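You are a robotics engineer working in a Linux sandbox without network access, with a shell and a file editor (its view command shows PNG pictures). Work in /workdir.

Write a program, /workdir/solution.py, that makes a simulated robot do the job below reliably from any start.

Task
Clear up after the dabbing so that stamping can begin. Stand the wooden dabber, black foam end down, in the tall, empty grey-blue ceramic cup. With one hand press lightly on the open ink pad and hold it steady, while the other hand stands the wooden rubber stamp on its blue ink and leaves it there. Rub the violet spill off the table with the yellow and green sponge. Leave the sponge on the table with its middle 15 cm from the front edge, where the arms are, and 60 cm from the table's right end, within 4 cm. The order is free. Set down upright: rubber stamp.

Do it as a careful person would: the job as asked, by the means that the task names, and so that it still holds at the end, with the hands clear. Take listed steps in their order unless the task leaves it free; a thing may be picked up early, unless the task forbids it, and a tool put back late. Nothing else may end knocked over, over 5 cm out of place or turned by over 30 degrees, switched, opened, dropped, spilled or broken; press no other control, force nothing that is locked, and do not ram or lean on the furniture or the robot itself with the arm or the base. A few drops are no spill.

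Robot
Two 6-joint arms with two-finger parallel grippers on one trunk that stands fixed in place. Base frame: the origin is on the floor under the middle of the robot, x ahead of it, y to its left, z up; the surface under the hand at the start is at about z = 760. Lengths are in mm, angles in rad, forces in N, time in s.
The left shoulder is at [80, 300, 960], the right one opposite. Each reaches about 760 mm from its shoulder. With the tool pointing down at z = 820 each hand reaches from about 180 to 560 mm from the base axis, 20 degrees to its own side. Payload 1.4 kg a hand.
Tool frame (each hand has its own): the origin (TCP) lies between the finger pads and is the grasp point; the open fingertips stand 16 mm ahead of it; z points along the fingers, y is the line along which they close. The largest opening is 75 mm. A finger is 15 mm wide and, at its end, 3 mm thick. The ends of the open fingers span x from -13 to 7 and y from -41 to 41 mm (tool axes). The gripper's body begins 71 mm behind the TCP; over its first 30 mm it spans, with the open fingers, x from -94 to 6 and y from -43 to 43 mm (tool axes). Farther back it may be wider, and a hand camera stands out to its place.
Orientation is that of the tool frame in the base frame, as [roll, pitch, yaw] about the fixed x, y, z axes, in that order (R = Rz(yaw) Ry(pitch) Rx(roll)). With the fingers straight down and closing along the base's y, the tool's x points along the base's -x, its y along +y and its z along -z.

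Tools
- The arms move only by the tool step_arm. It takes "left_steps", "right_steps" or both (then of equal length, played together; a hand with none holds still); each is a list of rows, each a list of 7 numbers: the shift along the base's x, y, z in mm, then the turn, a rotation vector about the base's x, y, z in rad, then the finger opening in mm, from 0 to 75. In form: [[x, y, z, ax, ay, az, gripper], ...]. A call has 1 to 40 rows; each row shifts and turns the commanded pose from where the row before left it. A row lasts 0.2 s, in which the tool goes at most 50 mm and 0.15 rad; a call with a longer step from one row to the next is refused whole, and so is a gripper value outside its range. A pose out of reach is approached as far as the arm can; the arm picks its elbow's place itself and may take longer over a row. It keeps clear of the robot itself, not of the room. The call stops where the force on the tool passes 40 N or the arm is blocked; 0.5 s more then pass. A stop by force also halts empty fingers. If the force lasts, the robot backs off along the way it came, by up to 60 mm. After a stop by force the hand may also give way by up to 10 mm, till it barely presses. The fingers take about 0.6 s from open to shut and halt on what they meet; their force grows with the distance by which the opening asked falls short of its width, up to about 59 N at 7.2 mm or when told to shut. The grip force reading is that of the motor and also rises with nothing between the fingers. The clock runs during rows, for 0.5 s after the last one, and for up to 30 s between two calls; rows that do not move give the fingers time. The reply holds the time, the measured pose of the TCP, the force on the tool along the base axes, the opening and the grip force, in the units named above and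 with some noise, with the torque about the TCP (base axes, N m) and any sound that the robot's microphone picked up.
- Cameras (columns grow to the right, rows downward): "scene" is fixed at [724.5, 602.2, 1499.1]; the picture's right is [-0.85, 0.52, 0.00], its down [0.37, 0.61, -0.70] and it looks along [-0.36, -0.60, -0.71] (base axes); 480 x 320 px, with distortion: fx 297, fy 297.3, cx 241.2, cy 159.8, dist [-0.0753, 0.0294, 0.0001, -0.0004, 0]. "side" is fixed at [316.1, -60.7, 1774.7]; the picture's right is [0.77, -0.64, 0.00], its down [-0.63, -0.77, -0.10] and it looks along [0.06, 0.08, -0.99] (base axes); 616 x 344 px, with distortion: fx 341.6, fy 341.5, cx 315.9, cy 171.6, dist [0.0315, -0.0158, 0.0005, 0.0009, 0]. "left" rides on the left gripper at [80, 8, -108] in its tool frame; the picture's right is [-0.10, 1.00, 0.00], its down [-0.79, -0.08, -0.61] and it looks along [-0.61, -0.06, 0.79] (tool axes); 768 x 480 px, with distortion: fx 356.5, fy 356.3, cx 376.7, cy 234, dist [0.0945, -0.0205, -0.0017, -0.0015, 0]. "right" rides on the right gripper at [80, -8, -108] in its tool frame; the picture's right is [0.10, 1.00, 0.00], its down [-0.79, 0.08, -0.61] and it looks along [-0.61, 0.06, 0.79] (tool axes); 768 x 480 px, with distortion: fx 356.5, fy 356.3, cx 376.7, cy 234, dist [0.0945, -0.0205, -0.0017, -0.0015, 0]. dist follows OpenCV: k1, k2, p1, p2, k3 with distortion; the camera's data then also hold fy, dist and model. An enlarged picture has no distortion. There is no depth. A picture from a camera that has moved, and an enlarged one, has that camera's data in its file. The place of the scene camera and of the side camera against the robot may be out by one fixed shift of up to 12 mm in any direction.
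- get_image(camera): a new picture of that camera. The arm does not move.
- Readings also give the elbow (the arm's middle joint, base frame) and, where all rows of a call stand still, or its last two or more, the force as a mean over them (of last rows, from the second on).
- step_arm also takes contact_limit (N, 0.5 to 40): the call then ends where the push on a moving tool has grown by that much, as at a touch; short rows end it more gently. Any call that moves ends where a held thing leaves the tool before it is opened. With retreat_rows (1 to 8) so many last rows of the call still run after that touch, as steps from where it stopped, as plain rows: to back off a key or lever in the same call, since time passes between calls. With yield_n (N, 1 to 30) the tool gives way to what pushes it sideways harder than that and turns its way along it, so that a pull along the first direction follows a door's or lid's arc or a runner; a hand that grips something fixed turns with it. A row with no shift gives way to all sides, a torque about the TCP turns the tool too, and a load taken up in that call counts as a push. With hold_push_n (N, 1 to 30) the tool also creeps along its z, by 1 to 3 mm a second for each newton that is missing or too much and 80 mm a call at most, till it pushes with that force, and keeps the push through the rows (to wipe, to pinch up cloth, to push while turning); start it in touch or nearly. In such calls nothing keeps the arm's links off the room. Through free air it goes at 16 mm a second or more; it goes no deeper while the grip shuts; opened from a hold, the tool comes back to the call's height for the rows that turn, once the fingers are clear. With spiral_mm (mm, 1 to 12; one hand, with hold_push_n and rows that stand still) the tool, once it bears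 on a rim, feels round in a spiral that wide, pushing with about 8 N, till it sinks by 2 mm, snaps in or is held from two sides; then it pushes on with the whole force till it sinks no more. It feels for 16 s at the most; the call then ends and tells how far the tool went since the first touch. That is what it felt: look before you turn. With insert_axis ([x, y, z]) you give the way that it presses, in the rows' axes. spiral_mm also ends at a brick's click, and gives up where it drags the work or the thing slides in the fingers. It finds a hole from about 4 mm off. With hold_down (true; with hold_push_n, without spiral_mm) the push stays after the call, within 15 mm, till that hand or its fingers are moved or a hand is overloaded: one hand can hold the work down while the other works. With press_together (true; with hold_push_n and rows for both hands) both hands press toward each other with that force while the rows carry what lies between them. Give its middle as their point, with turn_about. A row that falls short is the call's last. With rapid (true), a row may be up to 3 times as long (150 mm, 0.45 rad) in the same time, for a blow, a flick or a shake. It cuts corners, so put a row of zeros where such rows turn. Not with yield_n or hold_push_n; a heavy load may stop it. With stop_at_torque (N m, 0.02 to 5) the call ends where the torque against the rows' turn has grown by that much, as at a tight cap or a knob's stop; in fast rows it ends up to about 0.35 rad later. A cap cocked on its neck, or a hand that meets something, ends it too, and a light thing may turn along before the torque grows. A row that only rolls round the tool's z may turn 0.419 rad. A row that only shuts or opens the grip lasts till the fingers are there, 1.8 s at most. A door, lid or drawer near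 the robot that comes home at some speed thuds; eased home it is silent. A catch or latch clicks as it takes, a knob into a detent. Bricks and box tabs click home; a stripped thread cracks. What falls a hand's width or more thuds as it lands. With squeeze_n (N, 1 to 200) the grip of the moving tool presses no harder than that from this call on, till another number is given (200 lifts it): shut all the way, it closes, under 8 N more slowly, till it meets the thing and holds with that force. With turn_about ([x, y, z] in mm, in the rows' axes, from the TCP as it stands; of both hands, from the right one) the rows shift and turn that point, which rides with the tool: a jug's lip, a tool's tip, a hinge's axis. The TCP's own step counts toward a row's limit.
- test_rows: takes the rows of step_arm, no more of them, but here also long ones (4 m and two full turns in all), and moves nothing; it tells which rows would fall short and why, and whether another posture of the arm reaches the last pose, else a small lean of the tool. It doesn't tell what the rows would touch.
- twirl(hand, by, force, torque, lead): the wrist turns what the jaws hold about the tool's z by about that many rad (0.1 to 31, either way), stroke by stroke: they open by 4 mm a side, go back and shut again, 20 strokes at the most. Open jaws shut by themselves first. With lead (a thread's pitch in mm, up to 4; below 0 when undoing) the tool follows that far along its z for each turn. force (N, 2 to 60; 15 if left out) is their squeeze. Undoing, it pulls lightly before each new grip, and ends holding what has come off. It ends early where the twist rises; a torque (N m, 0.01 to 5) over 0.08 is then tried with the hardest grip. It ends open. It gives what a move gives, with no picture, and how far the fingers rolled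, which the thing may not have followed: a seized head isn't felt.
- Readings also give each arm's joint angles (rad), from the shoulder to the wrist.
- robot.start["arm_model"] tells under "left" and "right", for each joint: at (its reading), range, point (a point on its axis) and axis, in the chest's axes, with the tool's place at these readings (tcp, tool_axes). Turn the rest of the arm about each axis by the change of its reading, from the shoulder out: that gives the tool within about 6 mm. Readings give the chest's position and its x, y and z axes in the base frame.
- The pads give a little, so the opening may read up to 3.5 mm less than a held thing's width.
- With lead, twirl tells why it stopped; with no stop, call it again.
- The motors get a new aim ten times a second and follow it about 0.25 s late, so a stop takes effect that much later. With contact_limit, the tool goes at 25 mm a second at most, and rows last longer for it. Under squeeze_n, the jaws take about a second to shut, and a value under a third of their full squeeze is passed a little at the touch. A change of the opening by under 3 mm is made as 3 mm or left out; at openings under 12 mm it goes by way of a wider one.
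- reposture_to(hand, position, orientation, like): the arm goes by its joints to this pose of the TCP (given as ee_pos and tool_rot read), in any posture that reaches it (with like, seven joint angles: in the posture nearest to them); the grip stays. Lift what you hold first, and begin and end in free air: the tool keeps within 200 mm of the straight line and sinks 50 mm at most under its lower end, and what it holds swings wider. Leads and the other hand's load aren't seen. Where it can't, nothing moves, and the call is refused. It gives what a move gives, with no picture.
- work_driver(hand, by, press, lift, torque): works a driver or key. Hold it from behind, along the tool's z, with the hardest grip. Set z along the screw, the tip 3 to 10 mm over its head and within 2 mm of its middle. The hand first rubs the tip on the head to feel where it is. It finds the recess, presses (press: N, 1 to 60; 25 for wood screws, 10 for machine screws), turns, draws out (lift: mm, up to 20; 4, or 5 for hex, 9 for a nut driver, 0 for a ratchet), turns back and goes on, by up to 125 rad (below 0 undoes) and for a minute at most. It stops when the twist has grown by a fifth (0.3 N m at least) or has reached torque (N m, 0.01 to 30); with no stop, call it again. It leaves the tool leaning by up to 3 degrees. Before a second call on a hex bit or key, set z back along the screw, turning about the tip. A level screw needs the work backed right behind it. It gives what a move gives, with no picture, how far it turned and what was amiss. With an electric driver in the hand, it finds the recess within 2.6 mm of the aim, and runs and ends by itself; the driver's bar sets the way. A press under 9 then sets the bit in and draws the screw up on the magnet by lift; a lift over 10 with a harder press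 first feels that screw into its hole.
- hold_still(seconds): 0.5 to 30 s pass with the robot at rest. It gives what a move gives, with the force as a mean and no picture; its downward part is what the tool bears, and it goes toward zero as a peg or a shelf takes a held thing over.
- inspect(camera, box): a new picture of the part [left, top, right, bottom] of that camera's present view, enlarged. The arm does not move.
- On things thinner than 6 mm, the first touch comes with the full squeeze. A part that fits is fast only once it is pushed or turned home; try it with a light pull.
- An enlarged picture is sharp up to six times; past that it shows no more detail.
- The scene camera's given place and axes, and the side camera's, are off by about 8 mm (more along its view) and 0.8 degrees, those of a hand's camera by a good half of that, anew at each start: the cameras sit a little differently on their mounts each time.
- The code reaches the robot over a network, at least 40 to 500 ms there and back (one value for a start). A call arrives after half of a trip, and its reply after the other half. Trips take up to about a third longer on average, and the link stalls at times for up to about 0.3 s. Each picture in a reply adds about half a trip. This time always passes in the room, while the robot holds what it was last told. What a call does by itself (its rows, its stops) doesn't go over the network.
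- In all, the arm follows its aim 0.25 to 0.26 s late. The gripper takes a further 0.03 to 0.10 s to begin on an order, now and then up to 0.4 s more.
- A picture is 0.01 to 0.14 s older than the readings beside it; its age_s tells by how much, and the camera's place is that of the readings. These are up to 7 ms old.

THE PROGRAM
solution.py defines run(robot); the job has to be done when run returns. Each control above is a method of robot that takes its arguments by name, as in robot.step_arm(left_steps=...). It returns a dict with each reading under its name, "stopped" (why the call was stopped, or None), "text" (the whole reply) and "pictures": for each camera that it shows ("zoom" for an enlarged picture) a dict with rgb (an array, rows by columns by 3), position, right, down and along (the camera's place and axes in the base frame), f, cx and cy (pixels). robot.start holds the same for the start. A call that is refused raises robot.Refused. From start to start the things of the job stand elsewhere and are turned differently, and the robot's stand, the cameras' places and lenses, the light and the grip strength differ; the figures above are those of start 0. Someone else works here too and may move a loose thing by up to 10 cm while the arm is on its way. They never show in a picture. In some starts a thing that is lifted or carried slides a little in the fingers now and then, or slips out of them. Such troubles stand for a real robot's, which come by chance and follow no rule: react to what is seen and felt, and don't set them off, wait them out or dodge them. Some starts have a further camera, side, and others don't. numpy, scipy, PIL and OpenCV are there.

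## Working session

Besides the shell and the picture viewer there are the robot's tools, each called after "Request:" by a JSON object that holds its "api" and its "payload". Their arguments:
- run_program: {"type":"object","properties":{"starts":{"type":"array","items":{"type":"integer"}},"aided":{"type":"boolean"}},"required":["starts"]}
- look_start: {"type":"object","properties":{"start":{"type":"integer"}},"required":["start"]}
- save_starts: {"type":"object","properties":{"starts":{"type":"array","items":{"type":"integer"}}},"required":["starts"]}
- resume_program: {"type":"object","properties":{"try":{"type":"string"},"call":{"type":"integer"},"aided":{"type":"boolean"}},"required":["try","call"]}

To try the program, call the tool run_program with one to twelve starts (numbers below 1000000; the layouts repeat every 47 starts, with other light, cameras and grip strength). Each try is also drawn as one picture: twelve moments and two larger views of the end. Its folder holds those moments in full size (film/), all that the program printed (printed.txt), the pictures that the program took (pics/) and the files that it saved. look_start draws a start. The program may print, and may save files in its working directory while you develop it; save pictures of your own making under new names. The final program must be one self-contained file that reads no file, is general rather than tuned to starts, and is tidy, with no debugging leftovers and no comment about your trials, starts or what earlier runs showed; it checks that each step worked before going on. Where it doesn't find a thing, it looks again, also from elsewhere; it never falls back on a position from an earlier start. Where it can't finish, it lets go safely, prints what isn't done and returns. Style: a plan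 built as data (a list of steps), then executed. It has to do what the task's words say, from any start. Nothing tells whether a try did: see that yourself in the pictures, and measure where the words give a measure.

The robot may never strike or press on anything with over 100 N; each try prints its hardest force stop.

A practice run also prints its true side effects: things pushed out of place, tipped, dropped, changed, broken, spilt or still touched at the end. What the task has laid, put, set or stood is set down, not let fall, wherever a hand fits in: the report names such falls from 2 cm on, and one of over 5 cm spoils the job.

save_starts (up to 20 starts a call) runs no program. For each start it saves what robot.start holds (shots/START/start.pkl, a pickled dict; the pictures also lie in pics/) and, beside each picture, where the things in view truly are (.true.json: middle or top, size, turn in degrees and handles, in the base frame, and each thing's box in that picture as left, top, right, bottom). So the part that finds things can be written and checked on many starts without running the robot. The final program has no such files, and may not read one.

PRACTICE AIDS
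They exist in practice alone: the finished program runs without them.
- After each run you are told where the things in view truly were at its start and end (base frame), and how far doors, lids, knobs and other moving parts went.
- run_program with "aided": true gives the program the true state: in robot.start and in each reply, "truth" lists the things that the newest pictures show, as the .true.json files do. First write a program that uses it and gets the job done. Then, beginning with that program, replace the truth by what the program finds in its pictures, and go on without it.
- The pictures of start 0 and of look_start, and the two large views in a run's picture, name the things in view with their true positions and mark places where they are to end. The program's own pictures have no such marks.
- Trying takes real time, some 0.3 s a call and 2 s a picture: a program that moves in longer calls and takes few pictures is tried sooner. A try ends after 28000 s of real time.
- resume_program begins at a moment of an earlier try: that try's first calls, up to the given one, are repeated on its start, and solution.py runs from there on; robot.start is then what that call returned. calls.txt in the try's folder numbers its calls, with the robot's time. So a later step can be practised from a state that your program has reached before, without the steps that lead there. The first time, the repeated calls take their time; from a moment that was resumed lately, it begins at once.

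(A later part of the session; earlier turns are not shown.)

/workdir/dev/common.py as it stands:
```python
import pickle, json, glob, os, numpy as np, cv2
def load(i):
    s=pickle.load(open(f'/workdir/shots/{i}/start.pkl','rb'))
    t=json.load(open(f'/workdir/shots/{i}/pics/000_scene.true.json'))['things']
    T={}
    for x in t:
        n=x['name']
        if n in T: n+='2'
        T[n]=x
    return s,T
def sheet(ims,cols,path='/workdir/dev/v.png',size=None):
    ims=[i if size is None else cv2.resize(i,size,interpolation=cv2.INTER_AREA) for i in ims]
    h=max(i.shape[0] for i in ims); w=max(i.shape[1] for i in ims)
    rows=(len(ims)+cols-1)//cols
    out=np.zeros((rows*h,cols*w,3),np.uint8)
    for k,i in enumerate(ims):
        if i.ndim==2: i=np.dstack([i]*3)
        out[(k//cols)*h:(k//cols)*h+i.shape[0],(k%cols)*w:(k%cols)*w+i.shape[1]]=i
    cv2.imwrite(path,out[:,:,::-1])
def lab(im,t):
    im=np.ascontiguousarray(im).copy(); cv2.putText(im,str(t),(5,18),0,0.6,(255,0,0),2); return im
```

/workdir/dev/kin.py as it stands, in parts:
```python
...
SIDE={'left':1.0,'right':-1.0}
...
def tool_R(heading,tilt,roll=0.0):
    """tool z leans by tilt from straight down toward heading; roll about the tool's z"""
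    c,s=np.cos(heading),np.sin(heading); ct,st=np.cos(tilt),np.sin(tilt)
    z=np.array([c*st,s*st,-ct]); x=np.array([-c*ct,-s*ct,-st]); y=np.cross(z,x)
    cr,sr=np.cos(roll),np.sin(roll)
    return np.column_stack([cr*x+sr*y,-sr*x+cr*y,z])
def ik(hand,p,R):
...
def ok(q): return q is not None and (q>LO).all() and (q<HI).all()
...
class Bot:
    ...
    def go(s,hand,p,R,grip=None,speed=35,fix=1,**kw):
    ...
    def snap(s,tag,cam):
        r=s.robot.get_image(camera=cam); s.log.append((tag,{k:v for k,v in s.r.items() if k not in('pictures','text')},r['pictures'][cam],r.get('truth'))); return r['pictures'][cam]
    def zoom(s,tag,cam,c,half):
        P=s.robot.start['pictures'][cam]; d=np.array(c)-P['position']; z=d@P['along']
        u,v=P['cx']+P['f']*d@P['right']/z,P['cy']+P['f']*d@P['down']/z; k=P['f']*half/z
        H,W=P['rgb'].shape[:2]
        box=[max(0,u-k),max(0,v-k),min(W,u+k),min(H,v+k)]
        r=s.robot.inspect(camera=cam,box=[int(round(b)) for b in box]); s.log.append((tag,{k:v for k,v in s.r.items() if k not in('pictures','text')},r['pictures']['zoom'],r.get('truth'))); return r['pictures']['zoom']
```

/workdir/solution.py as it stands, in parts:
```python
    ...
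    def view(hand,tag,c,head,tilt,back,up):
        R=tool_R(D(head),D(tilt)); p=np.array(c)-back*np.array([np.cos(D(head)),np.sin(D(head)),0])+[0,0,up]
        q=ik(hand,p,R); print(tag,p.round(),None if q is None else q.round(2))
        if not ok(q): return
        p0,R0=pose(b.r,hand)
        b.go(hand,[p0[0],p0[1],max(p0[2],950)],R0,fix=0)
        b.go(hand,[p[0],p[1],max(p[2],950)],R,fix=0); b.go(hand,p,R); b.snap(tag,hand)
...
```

View /workdir/dev/v.png

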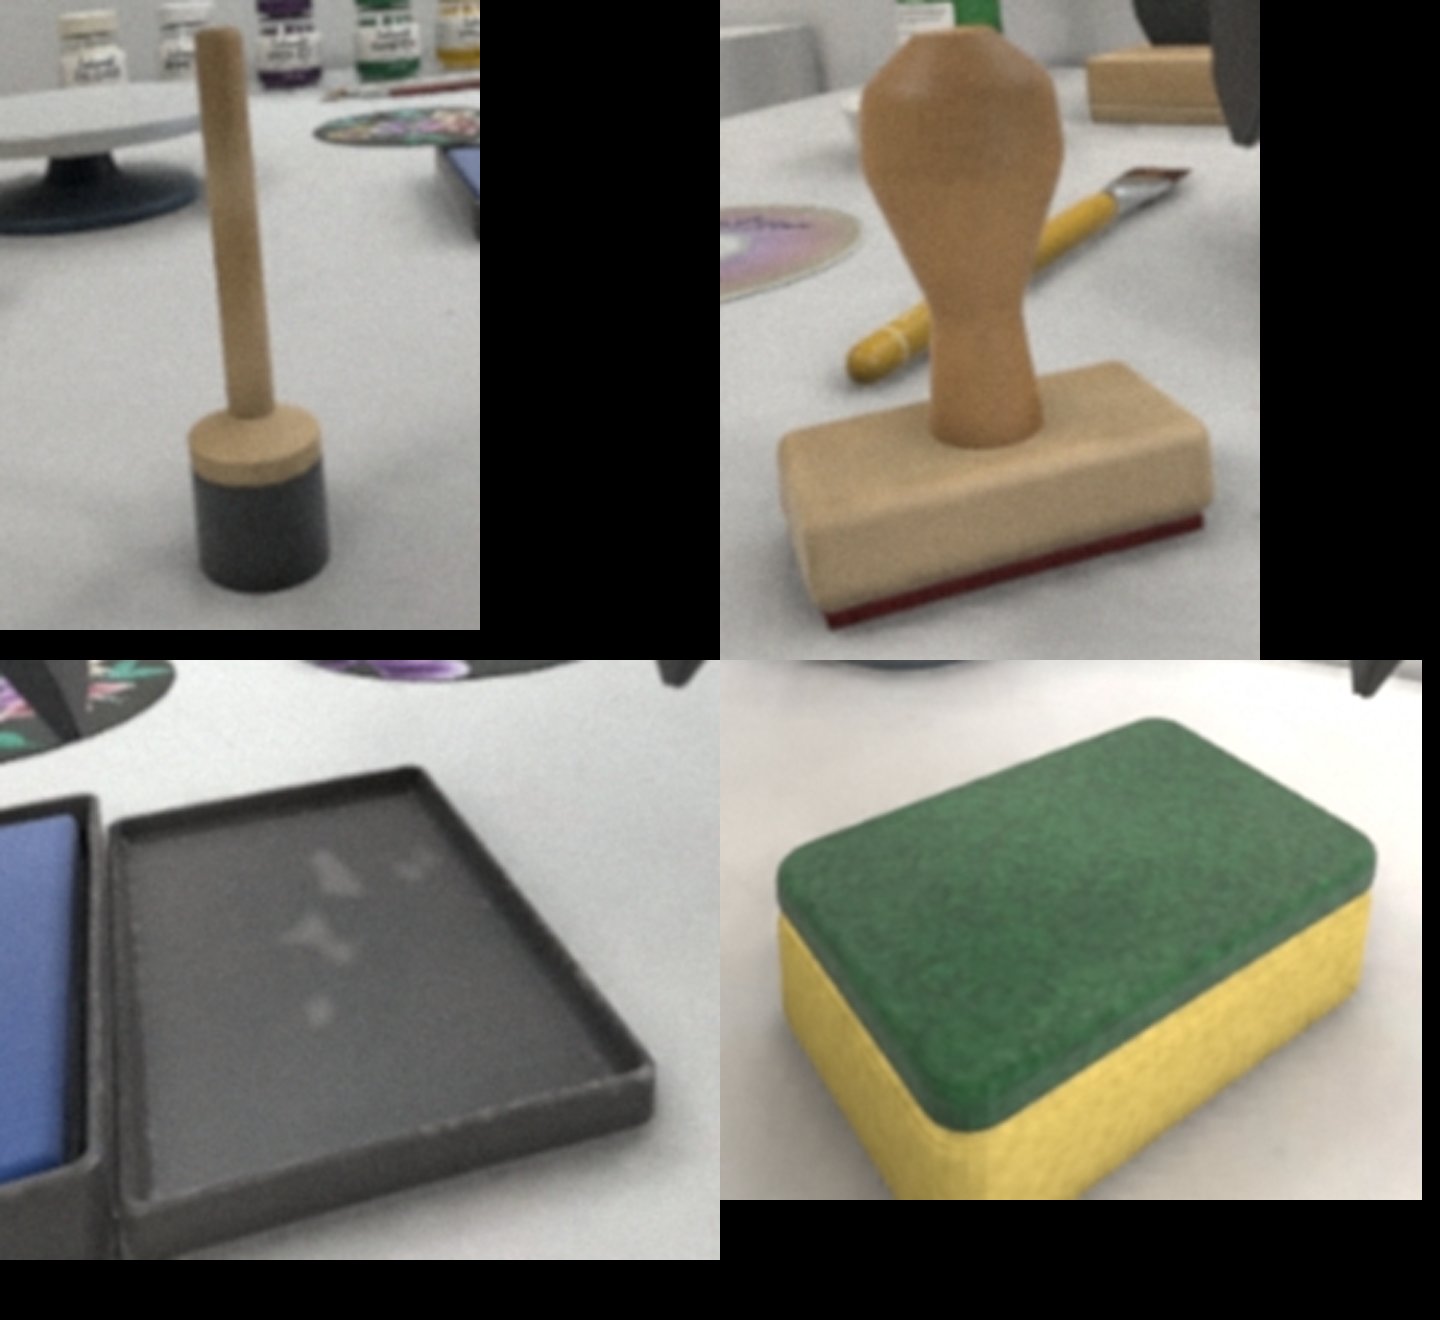

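```bash
cd /workdir/dev; cat > p1_vision.py <<'E'
import cv2
import numpy as np
from scipy.spatial.transform import Rotation

TABLE_Z = 760.0
UP = np.array([0.0, 0.0, 1.0])
rad = np.radians
norm = np.linalg.norm


# ---------------------------------------------------------------- geometry

def spin(vector):
    return Rotation.from_rotvec(vector).as_matrix()


def spin_between(a, b):
    return Rotation.from_matrix(b @ a.T).as_rotvec()


def level(angle):
    return np.array([np.cos(angle), np.sin(angle), 0.0])


def bearing(vector):
    return float(np.arctan2(vector[1], vector[0]))


def wrap(angle, period=2 * np.pi):
    return (angle + period / 2) % period - period / 2


class Pose:
    """A place and a turn."""

    def __init__(self, at, turn=None):
        self.at = np.array(at, float)
        self.turn = np.eye(3) if turn is None else turn

    def __call__(self, points):
        return np.asarray(points, float) @ self.turn.T + self.at

    def __mul__(self, other):
        return Pose(self(other.at), self.turn @ other.turn)

    def inverse(self):
        return Pose(-self.at @ self.turn, self.turn.T)

    def shifted(self, by):
        return Pose(self.at + by, self.turn)

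    @property
    def yaw(self):
        return bearing(self.turn[:, 0])


def on_table(xy, yaw=0.0):
    return Pose([xy[0], xy[1], TABLE_Z], spin(UP * yaw))


# ---------------------------------------------------------------- shapes of the things

def turned(*profile):
    """Points on a solid of revolution, from (radius, height) pairs."""
    ring = np.linspace(0, 2 * np.pi, 32, endpoint=False)
    return np.array([[r * np.cos(a), r * np.sin(a), z] for r, z in profile for a in ring])


def slab(length, width, low, high, corner, offset=0.0):
    """Points on a box with rounded upright edges."""
    points = []
    for k, (sx, sy) in enumerate([(1, 1), (-1, 1), (-1, -1), (1, -1)]):
        middle = np.array([sx * (length / 2 - corner), sy * (width / 2 - corner) + offset, 0])
        for angle in np.linspace(k, k + 1, 5) * np.pi / 2:
            points += [middle + corner * level(angle) + z * UP for z in (low, high)]
    return np.array(points)


# Each thing is a list of convex parts with a colour; later parts cover earlier ones.
SHAPES = {
    "dabber": [("dark", turned((12.5, 0), (12.5, 20))),
               ("wood", turned((12.3, 20), (12.3, 24), (4, 28))),
               ("wood", turned((4, 28), (4, 100)))],
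    "stamp": [("wood", np.vstack([slab(62, 32, 6, 18, 2), slab(59, 29, 4, 20, 1)])),
              ("wood", turned((7.5, 20), (6, 38))),
              ("wood", turned((6, 38), (12.5, 60), (11.5, 70), (5, 78)))],
    "cup": [("slate", turned((35, 0), (35, 95)))],
    "pad": [("case", slab(110, 70, 0, 8, 3, 37)),
            ("case", slab(110, 72, 0, 16, 3, -36)),
            ("ink", slab(98, 60, 14, 14, 2, -36))],
    "sponge": [("foam", slab(90, 60, 0, 32, 7)),
               ("green", slab(90, 60, 25, 32, 7))],
}

# Hue (middle, half range, degrees) and full strength in white-balanced log chroma.
HUES = {"wood": (-55, 14, 0.26), "slate": (140, 22, 0.12), "ink": (122, 18, 0.3),
        "green": (-146, 25, 0.3), "foam": (-115, 50, 0.3), "violet": (50, 28, 0.25)}


# ---------------------------------------------------------------- pictures

def ramp(value, low, high):
    return np.clip((value - low) / (high - low), 0, 1)


def white_of(rgb):
    """The colour of the white surfaces that fill most of a whole picture."""
    pixels = cv2.resize(rgb, None, fx=0.25, fy=0.25, interpolation=cv2.INTER_AREA)
    pixels = pixels.reshape(-1, 3).astype(np.float32)
    pixels = pixels[pixels.max(1) < 252]
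    light = pixels.mean(1)
    return np.median(pixels[light >= np.percentile(light, 60)], 0)


class View:
    """A picture with its camera, and maps of how much each pixel is of each colour."""

    def __init__(self, picture, white=None):
        self.rgb = picture["rgb"]
        self.size = np.array(self.rgb.shape[1::-1])
        self.eye = Pose(picture["position"],
                        np.column_stack([picture[k] for k in ("right", "down", "along")]))
        self.focal = np.array([picture["f"], picture.get("fy", picture["f"])])
        self.centre = np.array([picture["cx"], picture["cy"]])
        self.dist = np.array(picture.get("dist", np.zeros(5)), float)
        self.white = white_of(self.rgb) if white is None else white
        self.open = np.ones(self.rgb.shape[:2], np.float32)
        smooth = cv2.GaussianBlur(self.rgb.astype(np.float32), (0, 0), 0.8)
        self.tone = np.log((smooth + 6) / (self.white + 6)).astype(np.float32)
        red, green, blue = np.moveaxis(self.tone, 2, 0)
        self.hue = np.degrees(np.arctan2(blue - green, red - green))
        self.chroma = np.hypot(red - green, blue - green)
        self.light = np.exp(self.tone.mean(2))
        self.maps = {}

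    def colour(self, name):
        if name not in self.maps:
            if name == "dark":
                value = ramp(self.light, 0.66, 0.42) * ramp(self.chroma, 0.24, 0.14)
            elif name == "case":
                value = np.maximum(ramp(self.light, 0.72, 0.45), self.colour("ink"))
            else:
                middle, spread, strength = HUES[name]
                off = np.abs(wrap(self.hue - middle, 360))
                value = ramp(off, spread + 6, spread - 2) * ramp(self.chroma, 0.15 * strength, strength)
            self.maps[name] = value.astype(np.float32)
        return self.maps[name]

    def project(self, points):
        local = (np.asarray(points, float) - self.eye.at) @ self.eye.turn
        flat = np.clip(local[..., :2] / np.maximum(local[..., 2:], 5.0), -1.6, 1.6)
        x, y = flat[..., 0], flat[..., 1]
        k1, k2, p1, p2, k3 = self.dist
        r2 = x * x + y * y
        gain = 1 + r2 * (k1 + r2 * (k2 + r2 * k3))
        bent = np.stack([x * gain + 2 * p1 * x * y + p2 * (r2 + 2 * x * x),
                         y * gain + p1 * (r2 + 2 * y * y) + 2 * p2 * x * y], -1)
        return bent * self.focal + self.centre

    def rays(self, pixels):
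        flat = ((np.asarray(pixels, float) - self.centre) / self.focal).reshape(-1, 1, 2)
        flat = cv2.undistortPoints(flat, np.eye(3), self.dist).reshape(-1, 2)
        rays = np.column_stack([flat, np.ones(len(flat))]) @ self.eye.turn.T
        return rays / norm(rays, axis=1, keepdims=True)

    def ground(self, pixels, height=0.0):
        """Where the pixels' rays meet a level plane above the table."""
        rays = self.rays(pixels)
        return self.eye.at + rays * (TABLE_Z + height - self.eye.at[2]) / np.minimum(rays[:, 2:], -0.02)

    def sample(self, image, pixels):
        pixels = np.asarray(pixels, np.float32)
        rows = pixels.reshape(len(pixels), -1, 2)
        values = cv2.remap(image, rows[..., 0], rows[..., 1], cv2.INTER_LINEAR)
        return values.reshape(pixels.shape[:-1] + image.shape[2:])

    def scale(self, point):
        """Pixels to a millimetre at a point."""
        return self.focal[0] / max((point - self.eye.at) @ self.eye.turn[:, 2], 30.0)


# ---------------------------------------------------------------- fitting a shape to a picture

def outline(view, parts, pose, spacing):
    """Points along the visible outline of each part: (colour, own points, outward normals)."""
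    pixels = [view.project(pose(points)).astype(np.float32) for _, points in parts]
    hulls = [cv2.convexHull(p, returnPoints=False).ravel() for p in pixels]
    result = []
    for i, (colour, points) in enumerate(parts):
        ring = np.append(hulls[i], hulls[i][0])
        steps = np.diff(pixels[i][ring], axis=0)
        lengths = norm(steps, axis=1) + 1e-6
        ends = np.cumsum(lengths)
        marks = np.arange(spacing / 2, ends[-1], max(spacing, ends[-1] / 150))
        k = np.searchsorted(ends, marks)
        share = ((ends[k] - marks) / lengths[k])[:, None]
        own = points[ring[k]] * share + points[ring[k + 1]] * (1 - share)
        normals = np.column_stack([steps[k, 1], -steps[k, 0]]) / lengths[k, None]
        outside = view.project(pose(own)) + normals
        keep = np.ones(len(own), bool)
        for j, (other, _) in enumerate(parts):
            if j > i or (j < i and other == colour):
                hull = pixels[j][hulls[j]]
                keep &= np.array([cv2.pointPolygonTest(hull, tuple(p), True) < -0.5 for p in outside], bool)
        if keep.any():
            result.append((colour, own[keep], normals[keep]))
    return result


def find_edges(view, colour, pixels, normals, reach):
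    """For each outline point, how far along its normal the colour ends, and how clearly."""
    side = 3
    offsets = np.arange(-reach - side, reach + side + 1)
    lines = pixels[:, None] + offsets[:, None] * normals[:, None]
    values = view.sample(view.colour(colour), lines)
    shown = view.sample(view.open, lines)
    kernel = np.array([[1.0] * side + [0.0] + [-1.0] * side], np.float32) / side
    steps = cv2.filter2D(values, -1, kernel)[:, side:-side]
    steps *= cv2.erode(shown, np.ones((1, 2 * side + 1), np.uint8))[:, side:-side] > 0.99
    offsets = offsets[side:-side]
    best = np.argmax(steps * (1 - 0.4 * np.abs(offsets) / reach), axis=1)
    clear = steps[np.arange(len(best)), best]
    near = offsets[best][:, None] + np.arange(-3.0, 3.01, 0.5)
    tones = np.exp(view.sample(view.tone, pixels[:, None] + near[..., None] * normals[:, None]))
    change = tones[:, -1] - tones[:, 0]
    slope = np.maximum(np.einsum("ijk,ik->ij", np.diff(tones, axis=1), change), 0) ** 2 + 1e-12
    exact = (slope * (near[:, 1:] - 0.25)).sum(1) / slope.sum(1)
    return exact, ramp(clear, 0.15, 0.5)


def fit_outline(view, parts, pose, prior, reaches=(10, 6, 4, 3, 3)):
    """Moves a shape till its outline lies on the picture's edges; prior(pose) gives further residuals."""
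    middle = np.vstack([points for _, points in parts]).mean(0)

    def nudged(base, by):
        turn = spin(by[3:]) @ base.turn
        return Pose(base(middle) + by[:3] - turn @ middle, turn)

    nudges = np.diag([0.2] * 3 + [0.002] * 3)
    for reach in reaches:
        found = []
        for colour, own, normals in outline(view, parts, pose, 3.0):
            pixels = view.project(pose(own))
            shift, clear = find_edges(view, colour, pixels, normals, reach)
            found.append((own, normals, pixels + shift[:, None] * normals, clear))
        if not found:
            break
        own, normals, edges, clear = (np.concatenate(x) for x in zip(*found))
        trust = clear * min(1.0, 40 / max(clear.sum(), 1))

        def errors(p):
            return ((view.project(p(own)) - edges) * normals).sum(1)

        for _ in range(3):
            weight = np.sqrt(trust / (1 + (errors(pose) / (0.3 * reach)) ** 2)) / (0.2 * reach)

            def residuals(p):
                return np.concatenate([weight * errors(p), prior(p)])

            now = residuals(pose)
            slopes = np.column_stack([residuals(nudged(pose, n)) - now for n in nudges])
            step = np.linalg.lstsq(np.vstack([slopes, 0.003 * np.eye(6)]),
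                                   np.append(-now, np.zeros(6)), rcond=None)[0]
            pose = nudged(pose, nudges @ step)
    return pose


def agreement(view, parts, pose):
    """How well the picture shows a shape at a pose (0 to 1), and how much of it is in view."""
    gap = np.clip(2.5 * view.scale(pose.at), 1.0, 3.0)
    scores, shown = {}, []
    for colour, own, normals in outline(view, parts, pose, 2.0):
        pairs = view.project(pose(own))[:, None] + np.array([-gap, gap + 0.5])[:, None] * normals[:, None]
        inside, outside = view.sample(view.colour(colour), pairs).T
        seen = view.sample(view.open, pairs).min(1) > 0.99
        scores.setdefault(colour, []).extend(ramp(inside - outside, 0.05, 0.45)[seen])
        shown.extend(seen)
    means = [np.mean(s) if len(s) > 3 else 0.5 for s in scores.values()]
    if not shown:
        return 0.0, 0.0
    return float(0.5 * np.mean(means) + 0.5 * np.min(means)), float(np.mean(shown))


def slide_shape(view, parts, pose, span):
    """Slides a shape over the picture by up to span pixels; gives the best overlap and its pose."""
    pixels = [view.project(pose(points)) for _, points in parts]
    every = np.vstack(pixels)
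    shrink = max(1.0, np.ptp(every, axis=0).max() / 44)
    corner = every.min(0) - 4 * shrink
    size = np.ceil(np.ptp(every, axis=0) / shrink).astype(int) + 9
    margin = int(np.ceil(span / shrink))
    warp = np.array([[shrink, 0, corner[0] - margin * shrink], [0, shrink, corner[1] - margin * shrink]])
    total = 0.0
    colours = list(dict.fromkeys(colour for colour, _ in parts))
    for colour in colours:
        mask = np.zeros(size[::-1], np.uint8)
        for (other, _), p in zip(parts, pixels):
            if other == colour or (colour, other) == ("dark", "wood"):
                hull = cv2.convexHull(np.round((p - corner) / shrink * 16).astype(np.int32))
                cv2.fillConvexPoly(mask, hull, 255 * (other == colour), cv2.LINE_8, 4)
        inner = (mask > 0).astype(np.float32)
        ring = cv2.dilate(inner, np.ones((7, 7), np.uint8)) - inner
        window = cv2.warpAffine(view.colour(colour) * view.open, warp, tuple(size + 2 * margin),
                                flags=cv2.INTER_LINEAR | cv2.WARP_INVERSE_MAP)
        kernel = inner / max(inner.sum(), 1) - 0.8 * ring / max(ring.sum(), 1)
        total = total + cv2.matchTemplate(window, kernel, cv2.TM_CCORR) / len(colours)
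    _, best, _, place = cv2.minMaxLoc(total)
    middle = pose(np.vstack([points for _, points in parts]).mean(0))
    old = view.project(middle)
    rays = view.rays([old, old + (np.array(place) - margin) * shrink])
    return best, pose.shifted((rays[1] - rays[0]) * norm(middle - view.eye.at))
E
cat > dv.py <<'E'
from common import *
from p1_vision import *
NAMES={'dabber':'varnish dabber','stamp':'rubber stamp','cup':'brush pot','pad':'ink pad','sponge':'sponge'}
def truepose(t):
    if 'corners' in t:
        c=np.array(t['corners']); e=[c[1]-c[0],c[2]-c[1]]; e=max(e,key=norm); return on_table(t['centre'],bearing(e))
    return on_table(t['centre'],rad(t['yaw']))
def draw(view,parts,pose,im,col=(255,0,0),k=1):
    for c,own,n in outline(view,parts,pose,3./k):
        for p in view.project(pose(own)):
            cv2.circle(im,tuple(np.round((p+.5)*k-.5).astype(int).tolist()),0 if k==1 else 1,col,-1)
def cropfit(view,parts,pose,size=300):
    p=view.project(pose(np.vstack([x for _,x in parts]))); c=(p.min(0)+p.max(0))/2; r=np.ptp(p,axis=0).max()*.6
    k=size/(2*r); M=np.array([[k,0,size/2-k*c[0]],[0,k,size/2-k*c[1]]])
    im=cv2.warpAffine(view.rgb,M,(size,size),flags=cv2.INTER_CUBIC)
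    for _,own,n in outline(view,parts,pose,6./k):
        for q in view.project(pose(own)): cv2.circle(im,tuple(np.round(M@[*q,1]).astype(int).tolist()),1,(255,0,0),-1)
    return im
def tcp(r,h): return Pose(r[h+'_ee_pos'],Rotation.from_euler('xyz',r[h+'_tool_rot']).as_matrix())
def fingermask(view):
    d=(view.colour('dark')>.4).astype('u1'); d=cv2.morphologyEx(d,cv2.MORPH_OPEN,np.ones((3,3),'u1'))
    n,l=cv2.connectedComponents(d); m=(l==l[470,380]).astype('u1'); m[:175]=0
    view.open=1-cv2.dilate(m,np.ones((5,5),'u1')).astype('f4')
def handfit(view,parts,guess,T,yaws=(0,)):
    best=None
    for y in yaws:
        for s in (.85,1,1.15):
            g=Pose(view.eye.at+(guess.at-view.eye.at)*s,spin(UP*y)@guess.turn)
            c=slide_shape(view,parts,g,70)
            if best is None or c[0]>best[0]: best=c
    def prior(p):
        n=p.turn[:,2]
        return np.array([n[0]/.08,n[1]/.08,((T.at-p.at)@n-(T.at[2]-760))/10])
    p=fit_outline(view,parts,best[1],prior,(14,10,6,4,3,3))
    return p,best[0]
E
cat > t1.py <<'E'
from dv import *
L=pickle.load(open('../runs/006_start0/log.pkl','rb'))
s,T=load(0)
ims=[]
for k,(tag,r,P,_) in enumerate(L):
    if tag not in NAMES: continue
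    h='left' if norm(np.array(r['left_ee_pos'])-P['position'])<150 else 'right'
    v=View(P); fingermask(v); tp=truepose(T[NAMES[tag]])
    if tag=='pad' and h=='left': tp=on_table([664,119],rad(161))
    H=tcp(r,h)
    p,sc=handfit(v,SHAPES[tag],tp,H)
    C=tp*p.inverse()  # read frame -> true frame
    print(tag,h,round(sc,2),np.round(agreement(v,SHAPES[tag],p),2),'tcp err',(C(H.at)-H.at).round(1),'rot',np.degrees(Rotation.from_matrix(C.turn).as_rotvec()).round(1))
    ims.append(lab(cropfit(v,SHAPES[tag],p,400)[::-1,::-1],tag))
sheet(ims,4)
E
time python3 t1.py
```

```text
sponge right 0.93 [1. 1.] tcp err [ 3.8 -2.1 -9.3] rot [-0.6  1.3 -0.5]
sponge right 0.91 [0.98 0.93] tcp err [ 4.7 -0.  -8.2] rot [-1.3  2.6  0.1]
cup right 0.79 [0.86 0.97] tcp err [  3.6 -11.3   1. ] rot [-2.6  6.6  3.5]
pad right 0.65 [0.92 0.7 ] tcp err [  9.4  -3.2 -16.2] rot [-2.1  2.  -0.2]
dabber left 0.83 [0.91 0.97] tcp err [4.  2.5 9.5] rot [ 1.1  0.2 -5.5]
dabber left 0.84 [0.82 1.  ] tcp err [ 9.9 -1.5  3.3] rot [ 0.1  0.7 -5.4]
stamp left 0.36 [0.89 0.55] tcp err [33.3 14.4 -9.8] rot [  0.2   1.2 -23.6]
stamp left 0.8 [0.72 1.  ] tcp err [-4.6 -8.6  3.8] rot [ 7.7 -3.9  0.7]
pad left 0.62 [0.8  0.92] tcp err [37.4 61.8  5. ] rot [-0.3  0.7 -8.9]
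pad left 0.76 [0.78 0.76] tcp err [10.2 14.8  6.2] rot [ 0.6 -0.5 -4.7]
real	0m1.082s
user	0m1.036s
sys	0m0.153s
```

View /workdir/dev/v.png

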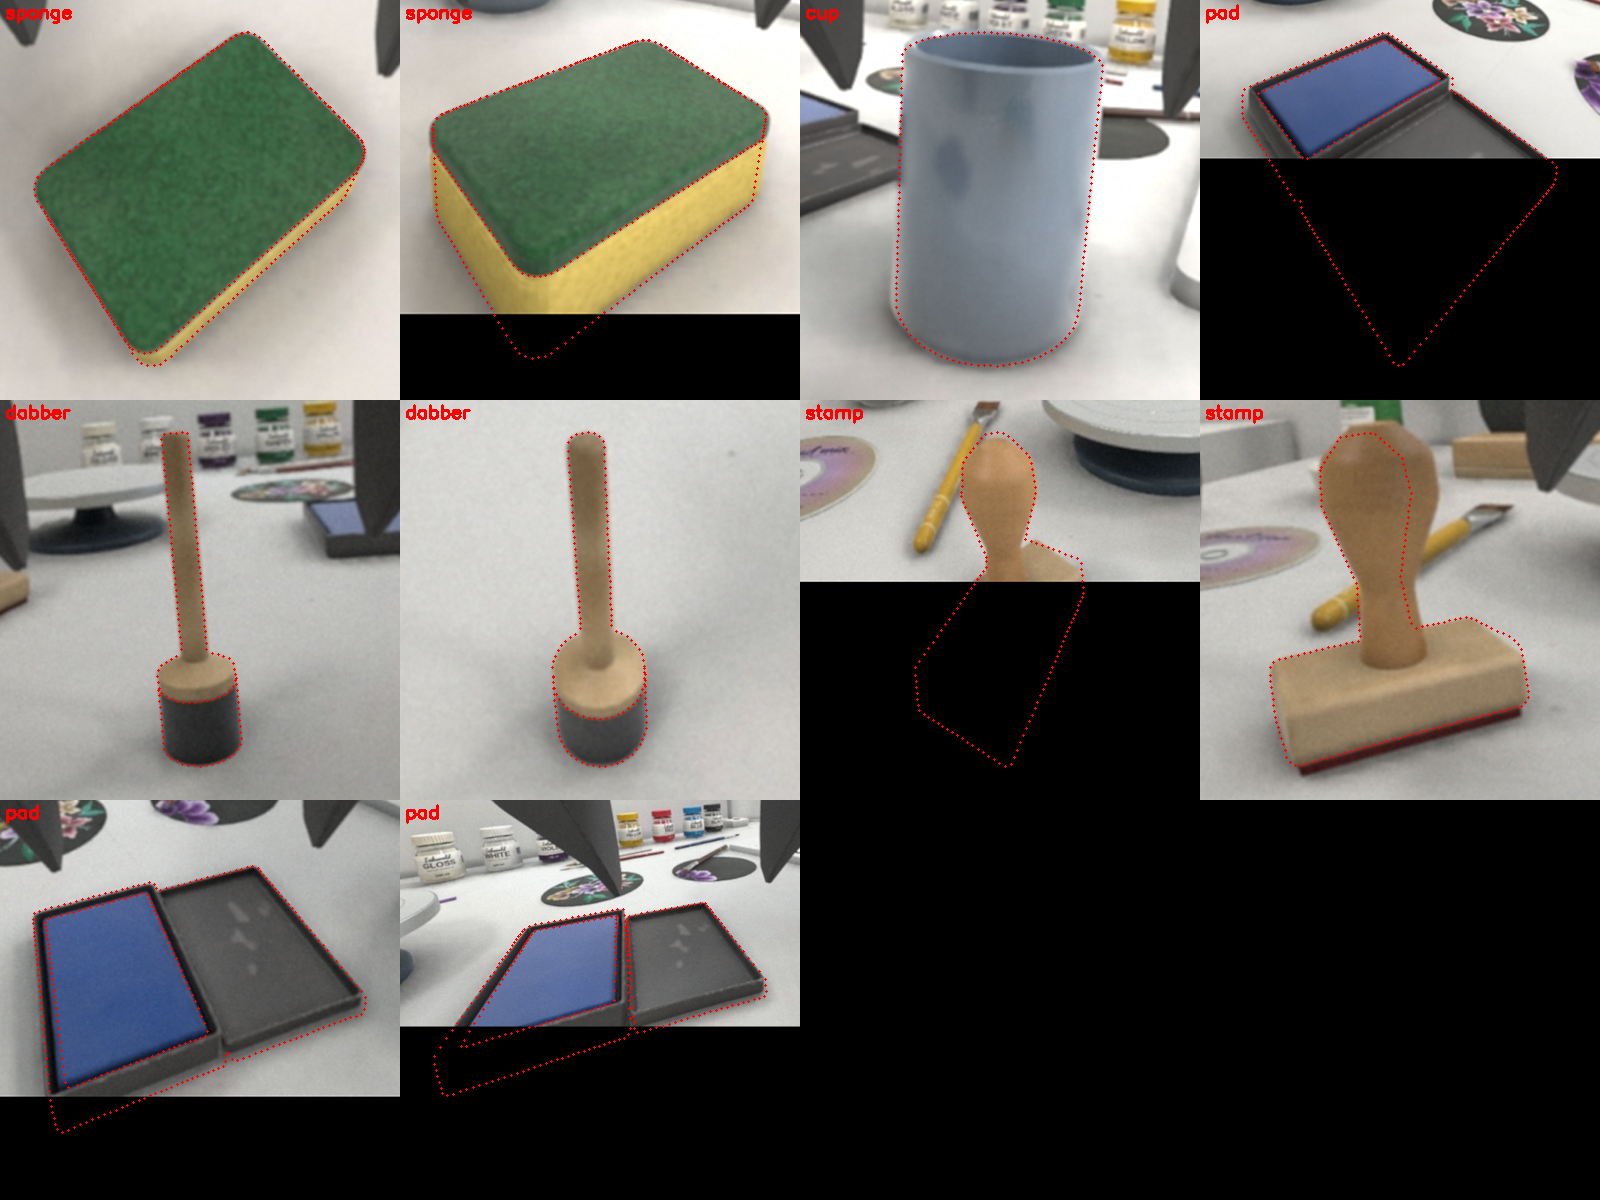

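```bash
cd /workdir; cat > solution.py <<'E'
import sys; sys.path.insert(0,'/workdir/dev')
from kin import *
import pickle
def run(robot):
    b=Bot(robot); D=np.radians; rng=np.random.default_rng(int(abs(robot.start['pictures']['scene']['position'][0])))
    T={}
    for t in robot.start['truth']: T.setdefault(t['name'],t)
    names=['varnish dabber','rubber stamp','brush pot','ink pad','sponge']
    park={h:(np.array([260,330*SIDE[h],960.]),tool_R(0,0)) for h in SIDE}
    for h in SIDE:
        p,R=pose(b.r,h); b.go(h,[p[0],p[1],950],R,fix=0); b.go(h,*park[h],fix=0); b.snap('park',h)
    for cam in ('scene','side'):
        b.snap('whole',cam)
        for n in names: b.zoom(n,cam,T[n]['centre'],95)
    for h in SIDE:
        n=0
        while n<22:
            c=np.array(T[names[rng.integers(5)]]['centre'])
            base=np.array([60,300*SIDE[h]]); rad=np.arctan2(*(c[:2]-base)[::-1])
            R=tool_R(rad+rng.uniform(-.8,.8),D(rng.uniform(0,60)),rng.choice([0,0,rng.uniform(-1.6,1.6)]))
            p=c-R@np.array([35,0,rng.uniform(90,200)])
            cam=p+R@[80,0,-108]
            if p[2]<910 or cam[2]<910 or p[1]*SIDE[h]<-100 or p[0]<250: continue
            p0,R0=pose(b.r,h); w=Rot.from_matrix(R@R0.T).as_rotvec()
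            good=True
            for s in np.linspace(0,1,10):
                Rs=Rot.from_rotvec(w*s).as_matrix()@R0; ps=p0+(p-p0)*s
                good&=ok(ik(h,ps,Rs)) and (ps+Rs@[80,0,-108])[2]>895 or s==0
            if not good: continue
            b.go(h,p,R,fix=0); b.snap('view',h); n+=1
        b.go(h,*park[h],fix=0)
    pickle.dump(b.log,open('log.pkl','wb'))
E
```

```text
(no output)
```

Request:
{"api": "run_program", "payload": {"starts": [1,9,31], "aided": true}}

```text
start 1: the program ran to its end; ended at 121 s after 108 calls; force stops 0; side effects: none; picture: runs/007_start1/film.png
truly, at the start (base frame, mm): varnish dabber middle [387.0, 87.0, 810.0], turned -66.0 degrees; brush pot middle [575.0, -130.0, 807.0], turned 7.0 degrees; rubber stamp middle [408.0, 144.0, 799.0], turned 170.0 degrees; ink pad middle [547.0, 18.0, 768.0], turned -146.0 degrees; ink pad top [527.0, 48.0, 774.0], turned -146.0 degrees; sponge middle [436.0, -254.0, 776.0]; craft table top [688.0, -100.0, 760.0], turned -90.0 degrees; yellow wide brush middle [660.0, 359.0, 765.0], turned 3.0 degrees; paint palette middle [694.0, -297.0, 765.0], turned -89.0 degrees; turntable plate middle [700.0, 230.0, 801.0], turned to -0.0 degrees (shut 0.0, open 360.0); old silver disc middle [640.0, 480.0, 761.0], turned -78.0 degrees; painting turntable middle [700.0, 230.0, 776.0], turned -90.0 degrees; paint rag middle [637.0, -516.0, 761.0], its own corners [[556.0, -449.0, 761.0], [575.0, -596.0, 763.0], [717.0, -581.0, 767.0], [704.0, -436.0, 762.0]], 100% lying open; yellow wide brush bristles middle [753.0, 364.0, 766.0], turned to 0.3 degrees (shut 0.0, open 65.0); half-painted disc middle [746.0, -119.0, 761.0], turned 12.0 degrees; sanding block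 middle [650.0, 610.0, 775.0], turned -5.0 degrees
truly, at the end (base frame, mm): varnish dabber middle [387.0, 87.0, 810.0], turned -66.0 degrees; brush pot middle [575.0, -130.0, 807.0], turned 7.0 degrees; rubber stamp middle [408.0, 144.0, 799.0], turned 170.0 degrees; ink pad middle [547.0, 18.0, 768.0], turned -146.0 degrees; ink pad top [527.0, 48.0, 774.0], turned -146.0 degrees; sponge middle [436.0, -254.0, 776.0]; craft table top [688.0, -100.0, 760.0], turned -90.0 degrees; yellow wide brush middle [660.0, 359.0, 765.0], turned 3.0 degrees
truly, parts that move: turntable plate turns from 0 (shut) to 360 (open) degrees: -0 at the start, -0 to -0 on the way, -0 at the end; yellow wide brush bristles turns from 0 (shut) to 65 (open) degrees: 0.3 at the start, 0.3 to 0.3 on the way, 0.3 at the end; brown flat brush bristles turns from 0 (shut) to 65 (open) degrees: 0.2 at the start, 0.2 to 0.2 on the way, 0.2 at the end

start 9: the program ran to its end; ended at 156 s after 108 calls; force stops 0; side effects: none; picture: runs/007_start9/film.png
truly, at the start (base frame, mm): varnish dabber middle [402.0, 83.0, 810.0], turned -38.0 degrees; brush pot middle [589.0, 7.0, 807.0], turned -20.0 degrees; rubber stamp middle [382.0, 266.0, 799.0], turned -44.0 degrees; ink pad middle [572.0, 180.0, 768.0], turned -79.0 degrees; ink pad top [536.0, 173.0, 774.0], turned -79.0 degrees; sponge middle [494.0, -268.0, 776.0]; craft table top [738.0, -50.0, 760.0], turned -90.0 degrees; yellow wide brush middle [710.0, 409.0, 765.0], turned 3.0 degrees; paint rag middle [687.0, -466.0, 761.0], its own corners [[606.0, -399.0, 761.0], [625.0, -546.0, 763.0], [767.0, -531.0, 767.0], [754.0, -386.0, 762.0]], 100% lying open; turntable plate middle [750.0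, 280.0, 801.0], turned to -0.0 degrees (shut 0.0, open 360.0); painting turntable middle [750.0, 280.0, 776.0], turned -90.0 degrees; paint palette middle [744.0, -247.0, 765.0], turned -89.0 degrees; old silver disc middle [690.0, 530.0, 761.0], turned -78.0 degrees; yellow wide brush bristles middle [803.0, 414.0, 766.0], turned to 0.3 degrees (shut 0.0, open 65.0); rinse jar middle [820.0, -415.0, 805.0], turned -90.0 degrees
truly, at the end (base frame, mm): varnish dabber middle [402.0, 83.0, 810.0], turned -38.0 degrees; brush pot middle [589.0, 7.0, 807.0], turned -20.0 degrees; rubber stamp middle [382.0, 266.0, 799.0], turned -44.0 degrees; ink pad middle [572.0, 180.0, 768.0], turned -79.0 degrees; ink pad top [536.0, 173.0, 774.0], turned -79.0 degrees; sponge middle [494.0, -268.0, 776.0]; craft table top [738.0, -50.0, 760.0], turned -90.0 degrees
truly, parts that move: turntable plate turns from 0 (shut) to 360 (open) degrees: -0 at the start, -0 to -0 on the way, -0 at the end; yellow wide brush bristles turns from 0 (shut) to 65 (open) degrees: 0.3 at the start, 0.3 to 0.3 on the way, 0.3 at the end; brown flat brush bristles turns from 0 (shut) to 65 (open) degrees: 0.2 at the start, 0.2 to 0.2 on the way, 0.2 at the end

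start 31: the program ran to its end; ended at 122 s after 108 calls; force stops 0; side effects: none; picture: runs/007_start31/film.png
truly, at the start (base frame, mm): varnish dabber middle [405.0, 234.0, 810.0], turned -151.0 degrees; brush pot middle [596.0, -70.0, 807.0], turned -104.0 degrees; rubber stamp middle [490.0, 294.0, 799.0], turned -127.0 degrees; ink pad middle [509.0, 104.0, 768.0], turned 119.0 degrees; ink pad top [541.0, 122.0, 774.0], turned 119.0 degrees; sponge middle [486.0, -176.0, 776.0]; craft table top [738.0, -50.0, 760.0], turned -90.0 degrees; yellow wide brush middle [710.0, 409.0, 765.0], turned 3.0 degrees; paint rag middle [687.0, -466.0, 761.0], its own corners [[606.0, -399.0, 761.0], [625.0, -546.0, 763.0], [767.0, -531.0, 767.0], [754.0, -386.0, 762.0]], 100% lying open; turntable plate middle [750.0, 280.0, 801.0], turned to -0.0 degrees (shut 0.0, open 360.0); paint palette middle [744.0, -247.0, 765.0], turned -89.0 degrees; painting turntable middle [750.0, 280.0, 776.0], turned -90.0 degrees; old silver disc middle [690.0, 530.0, 761.0], turned -78.0 degrees; yellow wide brush bristles middle [803.0, 414.0, 766.0], turned to 0.3 degrees (shut 0.0, open 65.0); rinse jar middle [820.0, -415.0, 805.0], turned -90.0 degrees
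truly, at the end (base frame, mm): varnish dabber middle [405.0, 234.0, 810.0], turned -151.0 degrees; brush pot middle [596.0, -70.0, 807.0], turned -104.0 degrees; rubber stamp middle [490.0, 294.0, 799.0], turned -127.0 degrees; ink pad middle [509.0, 104.0, 768.0], turned 119.0 degrees; ink pad top [541.0, 122.0, 774.0], turned 119.0 degrees; sponge middle [486.0, -176.0, 776.0]; craft table top [738.0, -50.0, 760.0], turned -90.0 degrees
truly, parts that move: turntable plate turns from 0 (shut) to 360 (open) degrees: -0 at the start, -0 to -0 on the way, -0 at the end; yellow wide brush bristles turns from 0 (shut) to 65 (open) degrees: 0.3 at the start, 0.3 to 0.3 on the way, 0.3 at the end; brown flat brush bristles turns from 0 (shut) to 65 (open) degrees: 0.2 at the start, 0.2 to 0.2 on the way, 0.2 at the end
```

```bash
cd /workdir/dev; cat > t2.py <<'E'
from dv import *
import p1_vision as V
from scipy.optimize import least_squares
def shapes(n,x):
    if n=='stamp': return [("wood", np.vstack([slab(62,32,x[0]+2,x[1]-2,2),slab(59,29,x[0],x[1],1)])),("wood",turned((x[2],x[1]),(x[3],x[4]))),("wood",turned((x[3],x[4]),(x[5],x[6]),(x[7],x[8]),(x[9],x[10]),(x[11],78)))]
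    if n=='dabber': return [("dark", turned((12.5,0),(12.5,x[0]))),("wood",turned((x[1],x[0]),(x[1],x[2]),(x[3],x[4]))),("wood",turned((x[3],x[4]),(x[5],100)))]
    if n=='cup': return [("slate",turned((x[0],0),(x[1],6),(x[2],95)))]
    if n=='pad': return [("case",slab(x[0],x[1],0,x[2],3,72-x[1]/2)),("case",slab(110,x[3],0,16,3,-72+x[3]/2)),("ink",slab(x[4],x[5],x[7],x[7],2,x[6]))]
    if n=='sponge': return [("foam",slab(x[0],x[1],0,x[2]-1,x[3])),("green",slab(x[4],x[5],x[6],x[2],x[3]))]
X0={'stamp':[4,21,8,7,36,13,54,15,62,13,71,6],'dabber':[20,12.3,24,4,28,4],'cup':[34,35,35],'pad':[110,70,8,72,98,60,-36,14],'sponge':[90,60,32,7,90,60,25]}
def fixedprior(p):
    return np.array([p.turn[0,2]/.01,p.turn[1,2]/.01,(p.at[2]-760)/8])
data={n:[] for n in X0}
for run,st in (('007_start1',1),('007_start9',9),('007_start31',31)):
    L=pickle.load(open(f'../runs/{run}/log.pkl','rb')); s,T=load(st)
    for k,(tag,r,P,_) in enumerate(L):
        for n in X0:
            if tag==NAMES[n]:
                cam='scene' if norm(P['position']-s['pictures']['scene']['position'])<1 else 'side'
                v=View(P,white_of(s['pictures'][cam]['rgb'])); S=shapes(n,X0[n])
                sc,p=slide_shape(v,S,truepose(T[tag]),60); p=fit_outline(v,S,p,fixedprior)
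                data[n].append([v,p,fixedprior])
        if tag=='view':
            h='left' if norm(np.array(r['left_ee_pos'])-P['position'])<150 else 'right'
            v=View(P); fingermask(v); H=tcp(r,h)
            for n in X0:
                tp=truepose(T[NAMES[n]]); S=shapes(n,X0[n])
                if norm(tp.at-v.eye.at)>330 or agreement(v,S,tp)[1]<.8: continue
                p,sc=handfit(v,S,tp,H); a=agreement(v,S,p)
                if a[0]>.7 and a[1]>.95:
                    data[n].append([v,p,lambda p,H=H:np.array([p.turn[0,2]/.08,p.turn[1,2]/.08,((H.at-p.at)@p.turn[:,2]-(H.at[2]-760))/10])])
ims=[]
for n in X0:
    x=np.array(X0[n],float)
    for it in range(6):
        obs=[]
        for d in data[n]:
            v,p,pr=d; S=shapes(n,x); d[1]=p=fit_outline(v,S,p,pr,(4,3))
            for i,(c,own,nn) in enumerate(outline(v,S,p,3)):
                px=v.project(p(own)); sh,cl=find_edges(v,c,px,nn,3)
                obs.append((d,c,(px+sh[:,None]*nn)[cl>.8]))
        # signed distance of the edge points to the union of same-coloured hulls; pose nuisance projected out
        def res(x,d,p):
            out=[]
            S=shapes(n,x); v=d[0]
            hs=[(c,cv2.convexHull(v.project(p(q)).astype('f4'))) for c,q in S]
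            for dd,c,e in obs:
                if dd is d:
                    for q in e: out.append(max(cv2.pointPolygonTest(h,(float(q[0]),float(q[1])),True) for cc,h in hs if cc==c))
            return np.concatenate([np.array(out)/1.5,d[2](p)])
        A=np.eye(len(x))*.3; B=.3*(np.array(X0[n])-x)
        for d in data[n]:
            p=d[1]; r0=res(x,d,p); w=1/np.sqrt(1+(r0*1.5)**2)
            Jx=np.column_stack([(res(x+e*.3,d,p)-r0)/.3 for e in np.eye(len(x))])*w[:,None]
            Jp=np.column_stack([res(x,d,Pose(p.at+e[:3]*.3,spin(e[3:]*.003)@p.turn))-r0 for e in np.eye(6)])*w[:,None]
            Q=np.linalg.inv(Jp.T@Jp+1e-4*np.eye(6)); Jx2=Jx-Jp@Q@Jp.T@Jx
            A+=Jx2.T@Jx2; B-=Jx2.T@(r0*w)
        x+=np.clip(np.linalg.solve(A,B),-2,2)
    print(n,len(data[n]),x.round(1))
    dd=sorted(data[n],key=lambda d:-d[0].scale(d[1].at))
    ims+=[cropfit(d[0],shapes(n,x),d[1],300) for d in dd[:5]]
sheet(ims,5)
E
time python3 t2.py
```

```text
stamp 13 [ 4.5 15.7  8.6  7.1 35.9 15.1 56.5 15.8 61.8 14.8 70.3  7. ]
dabber 14 [20.6 12.3 24.5  4.3 28.   4.4]
cup 6 [32.9 34.2 35.1]
pad 6 [110.5  71.    8.1  71.2 102.4  63.6 -36.4  12.1]
sponge 6 [90.7 61.8 27.3  7.4 90.5 61.8 22.3]
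real	0m11.920s
user	0m12.821s
sys	0m0.767s
```

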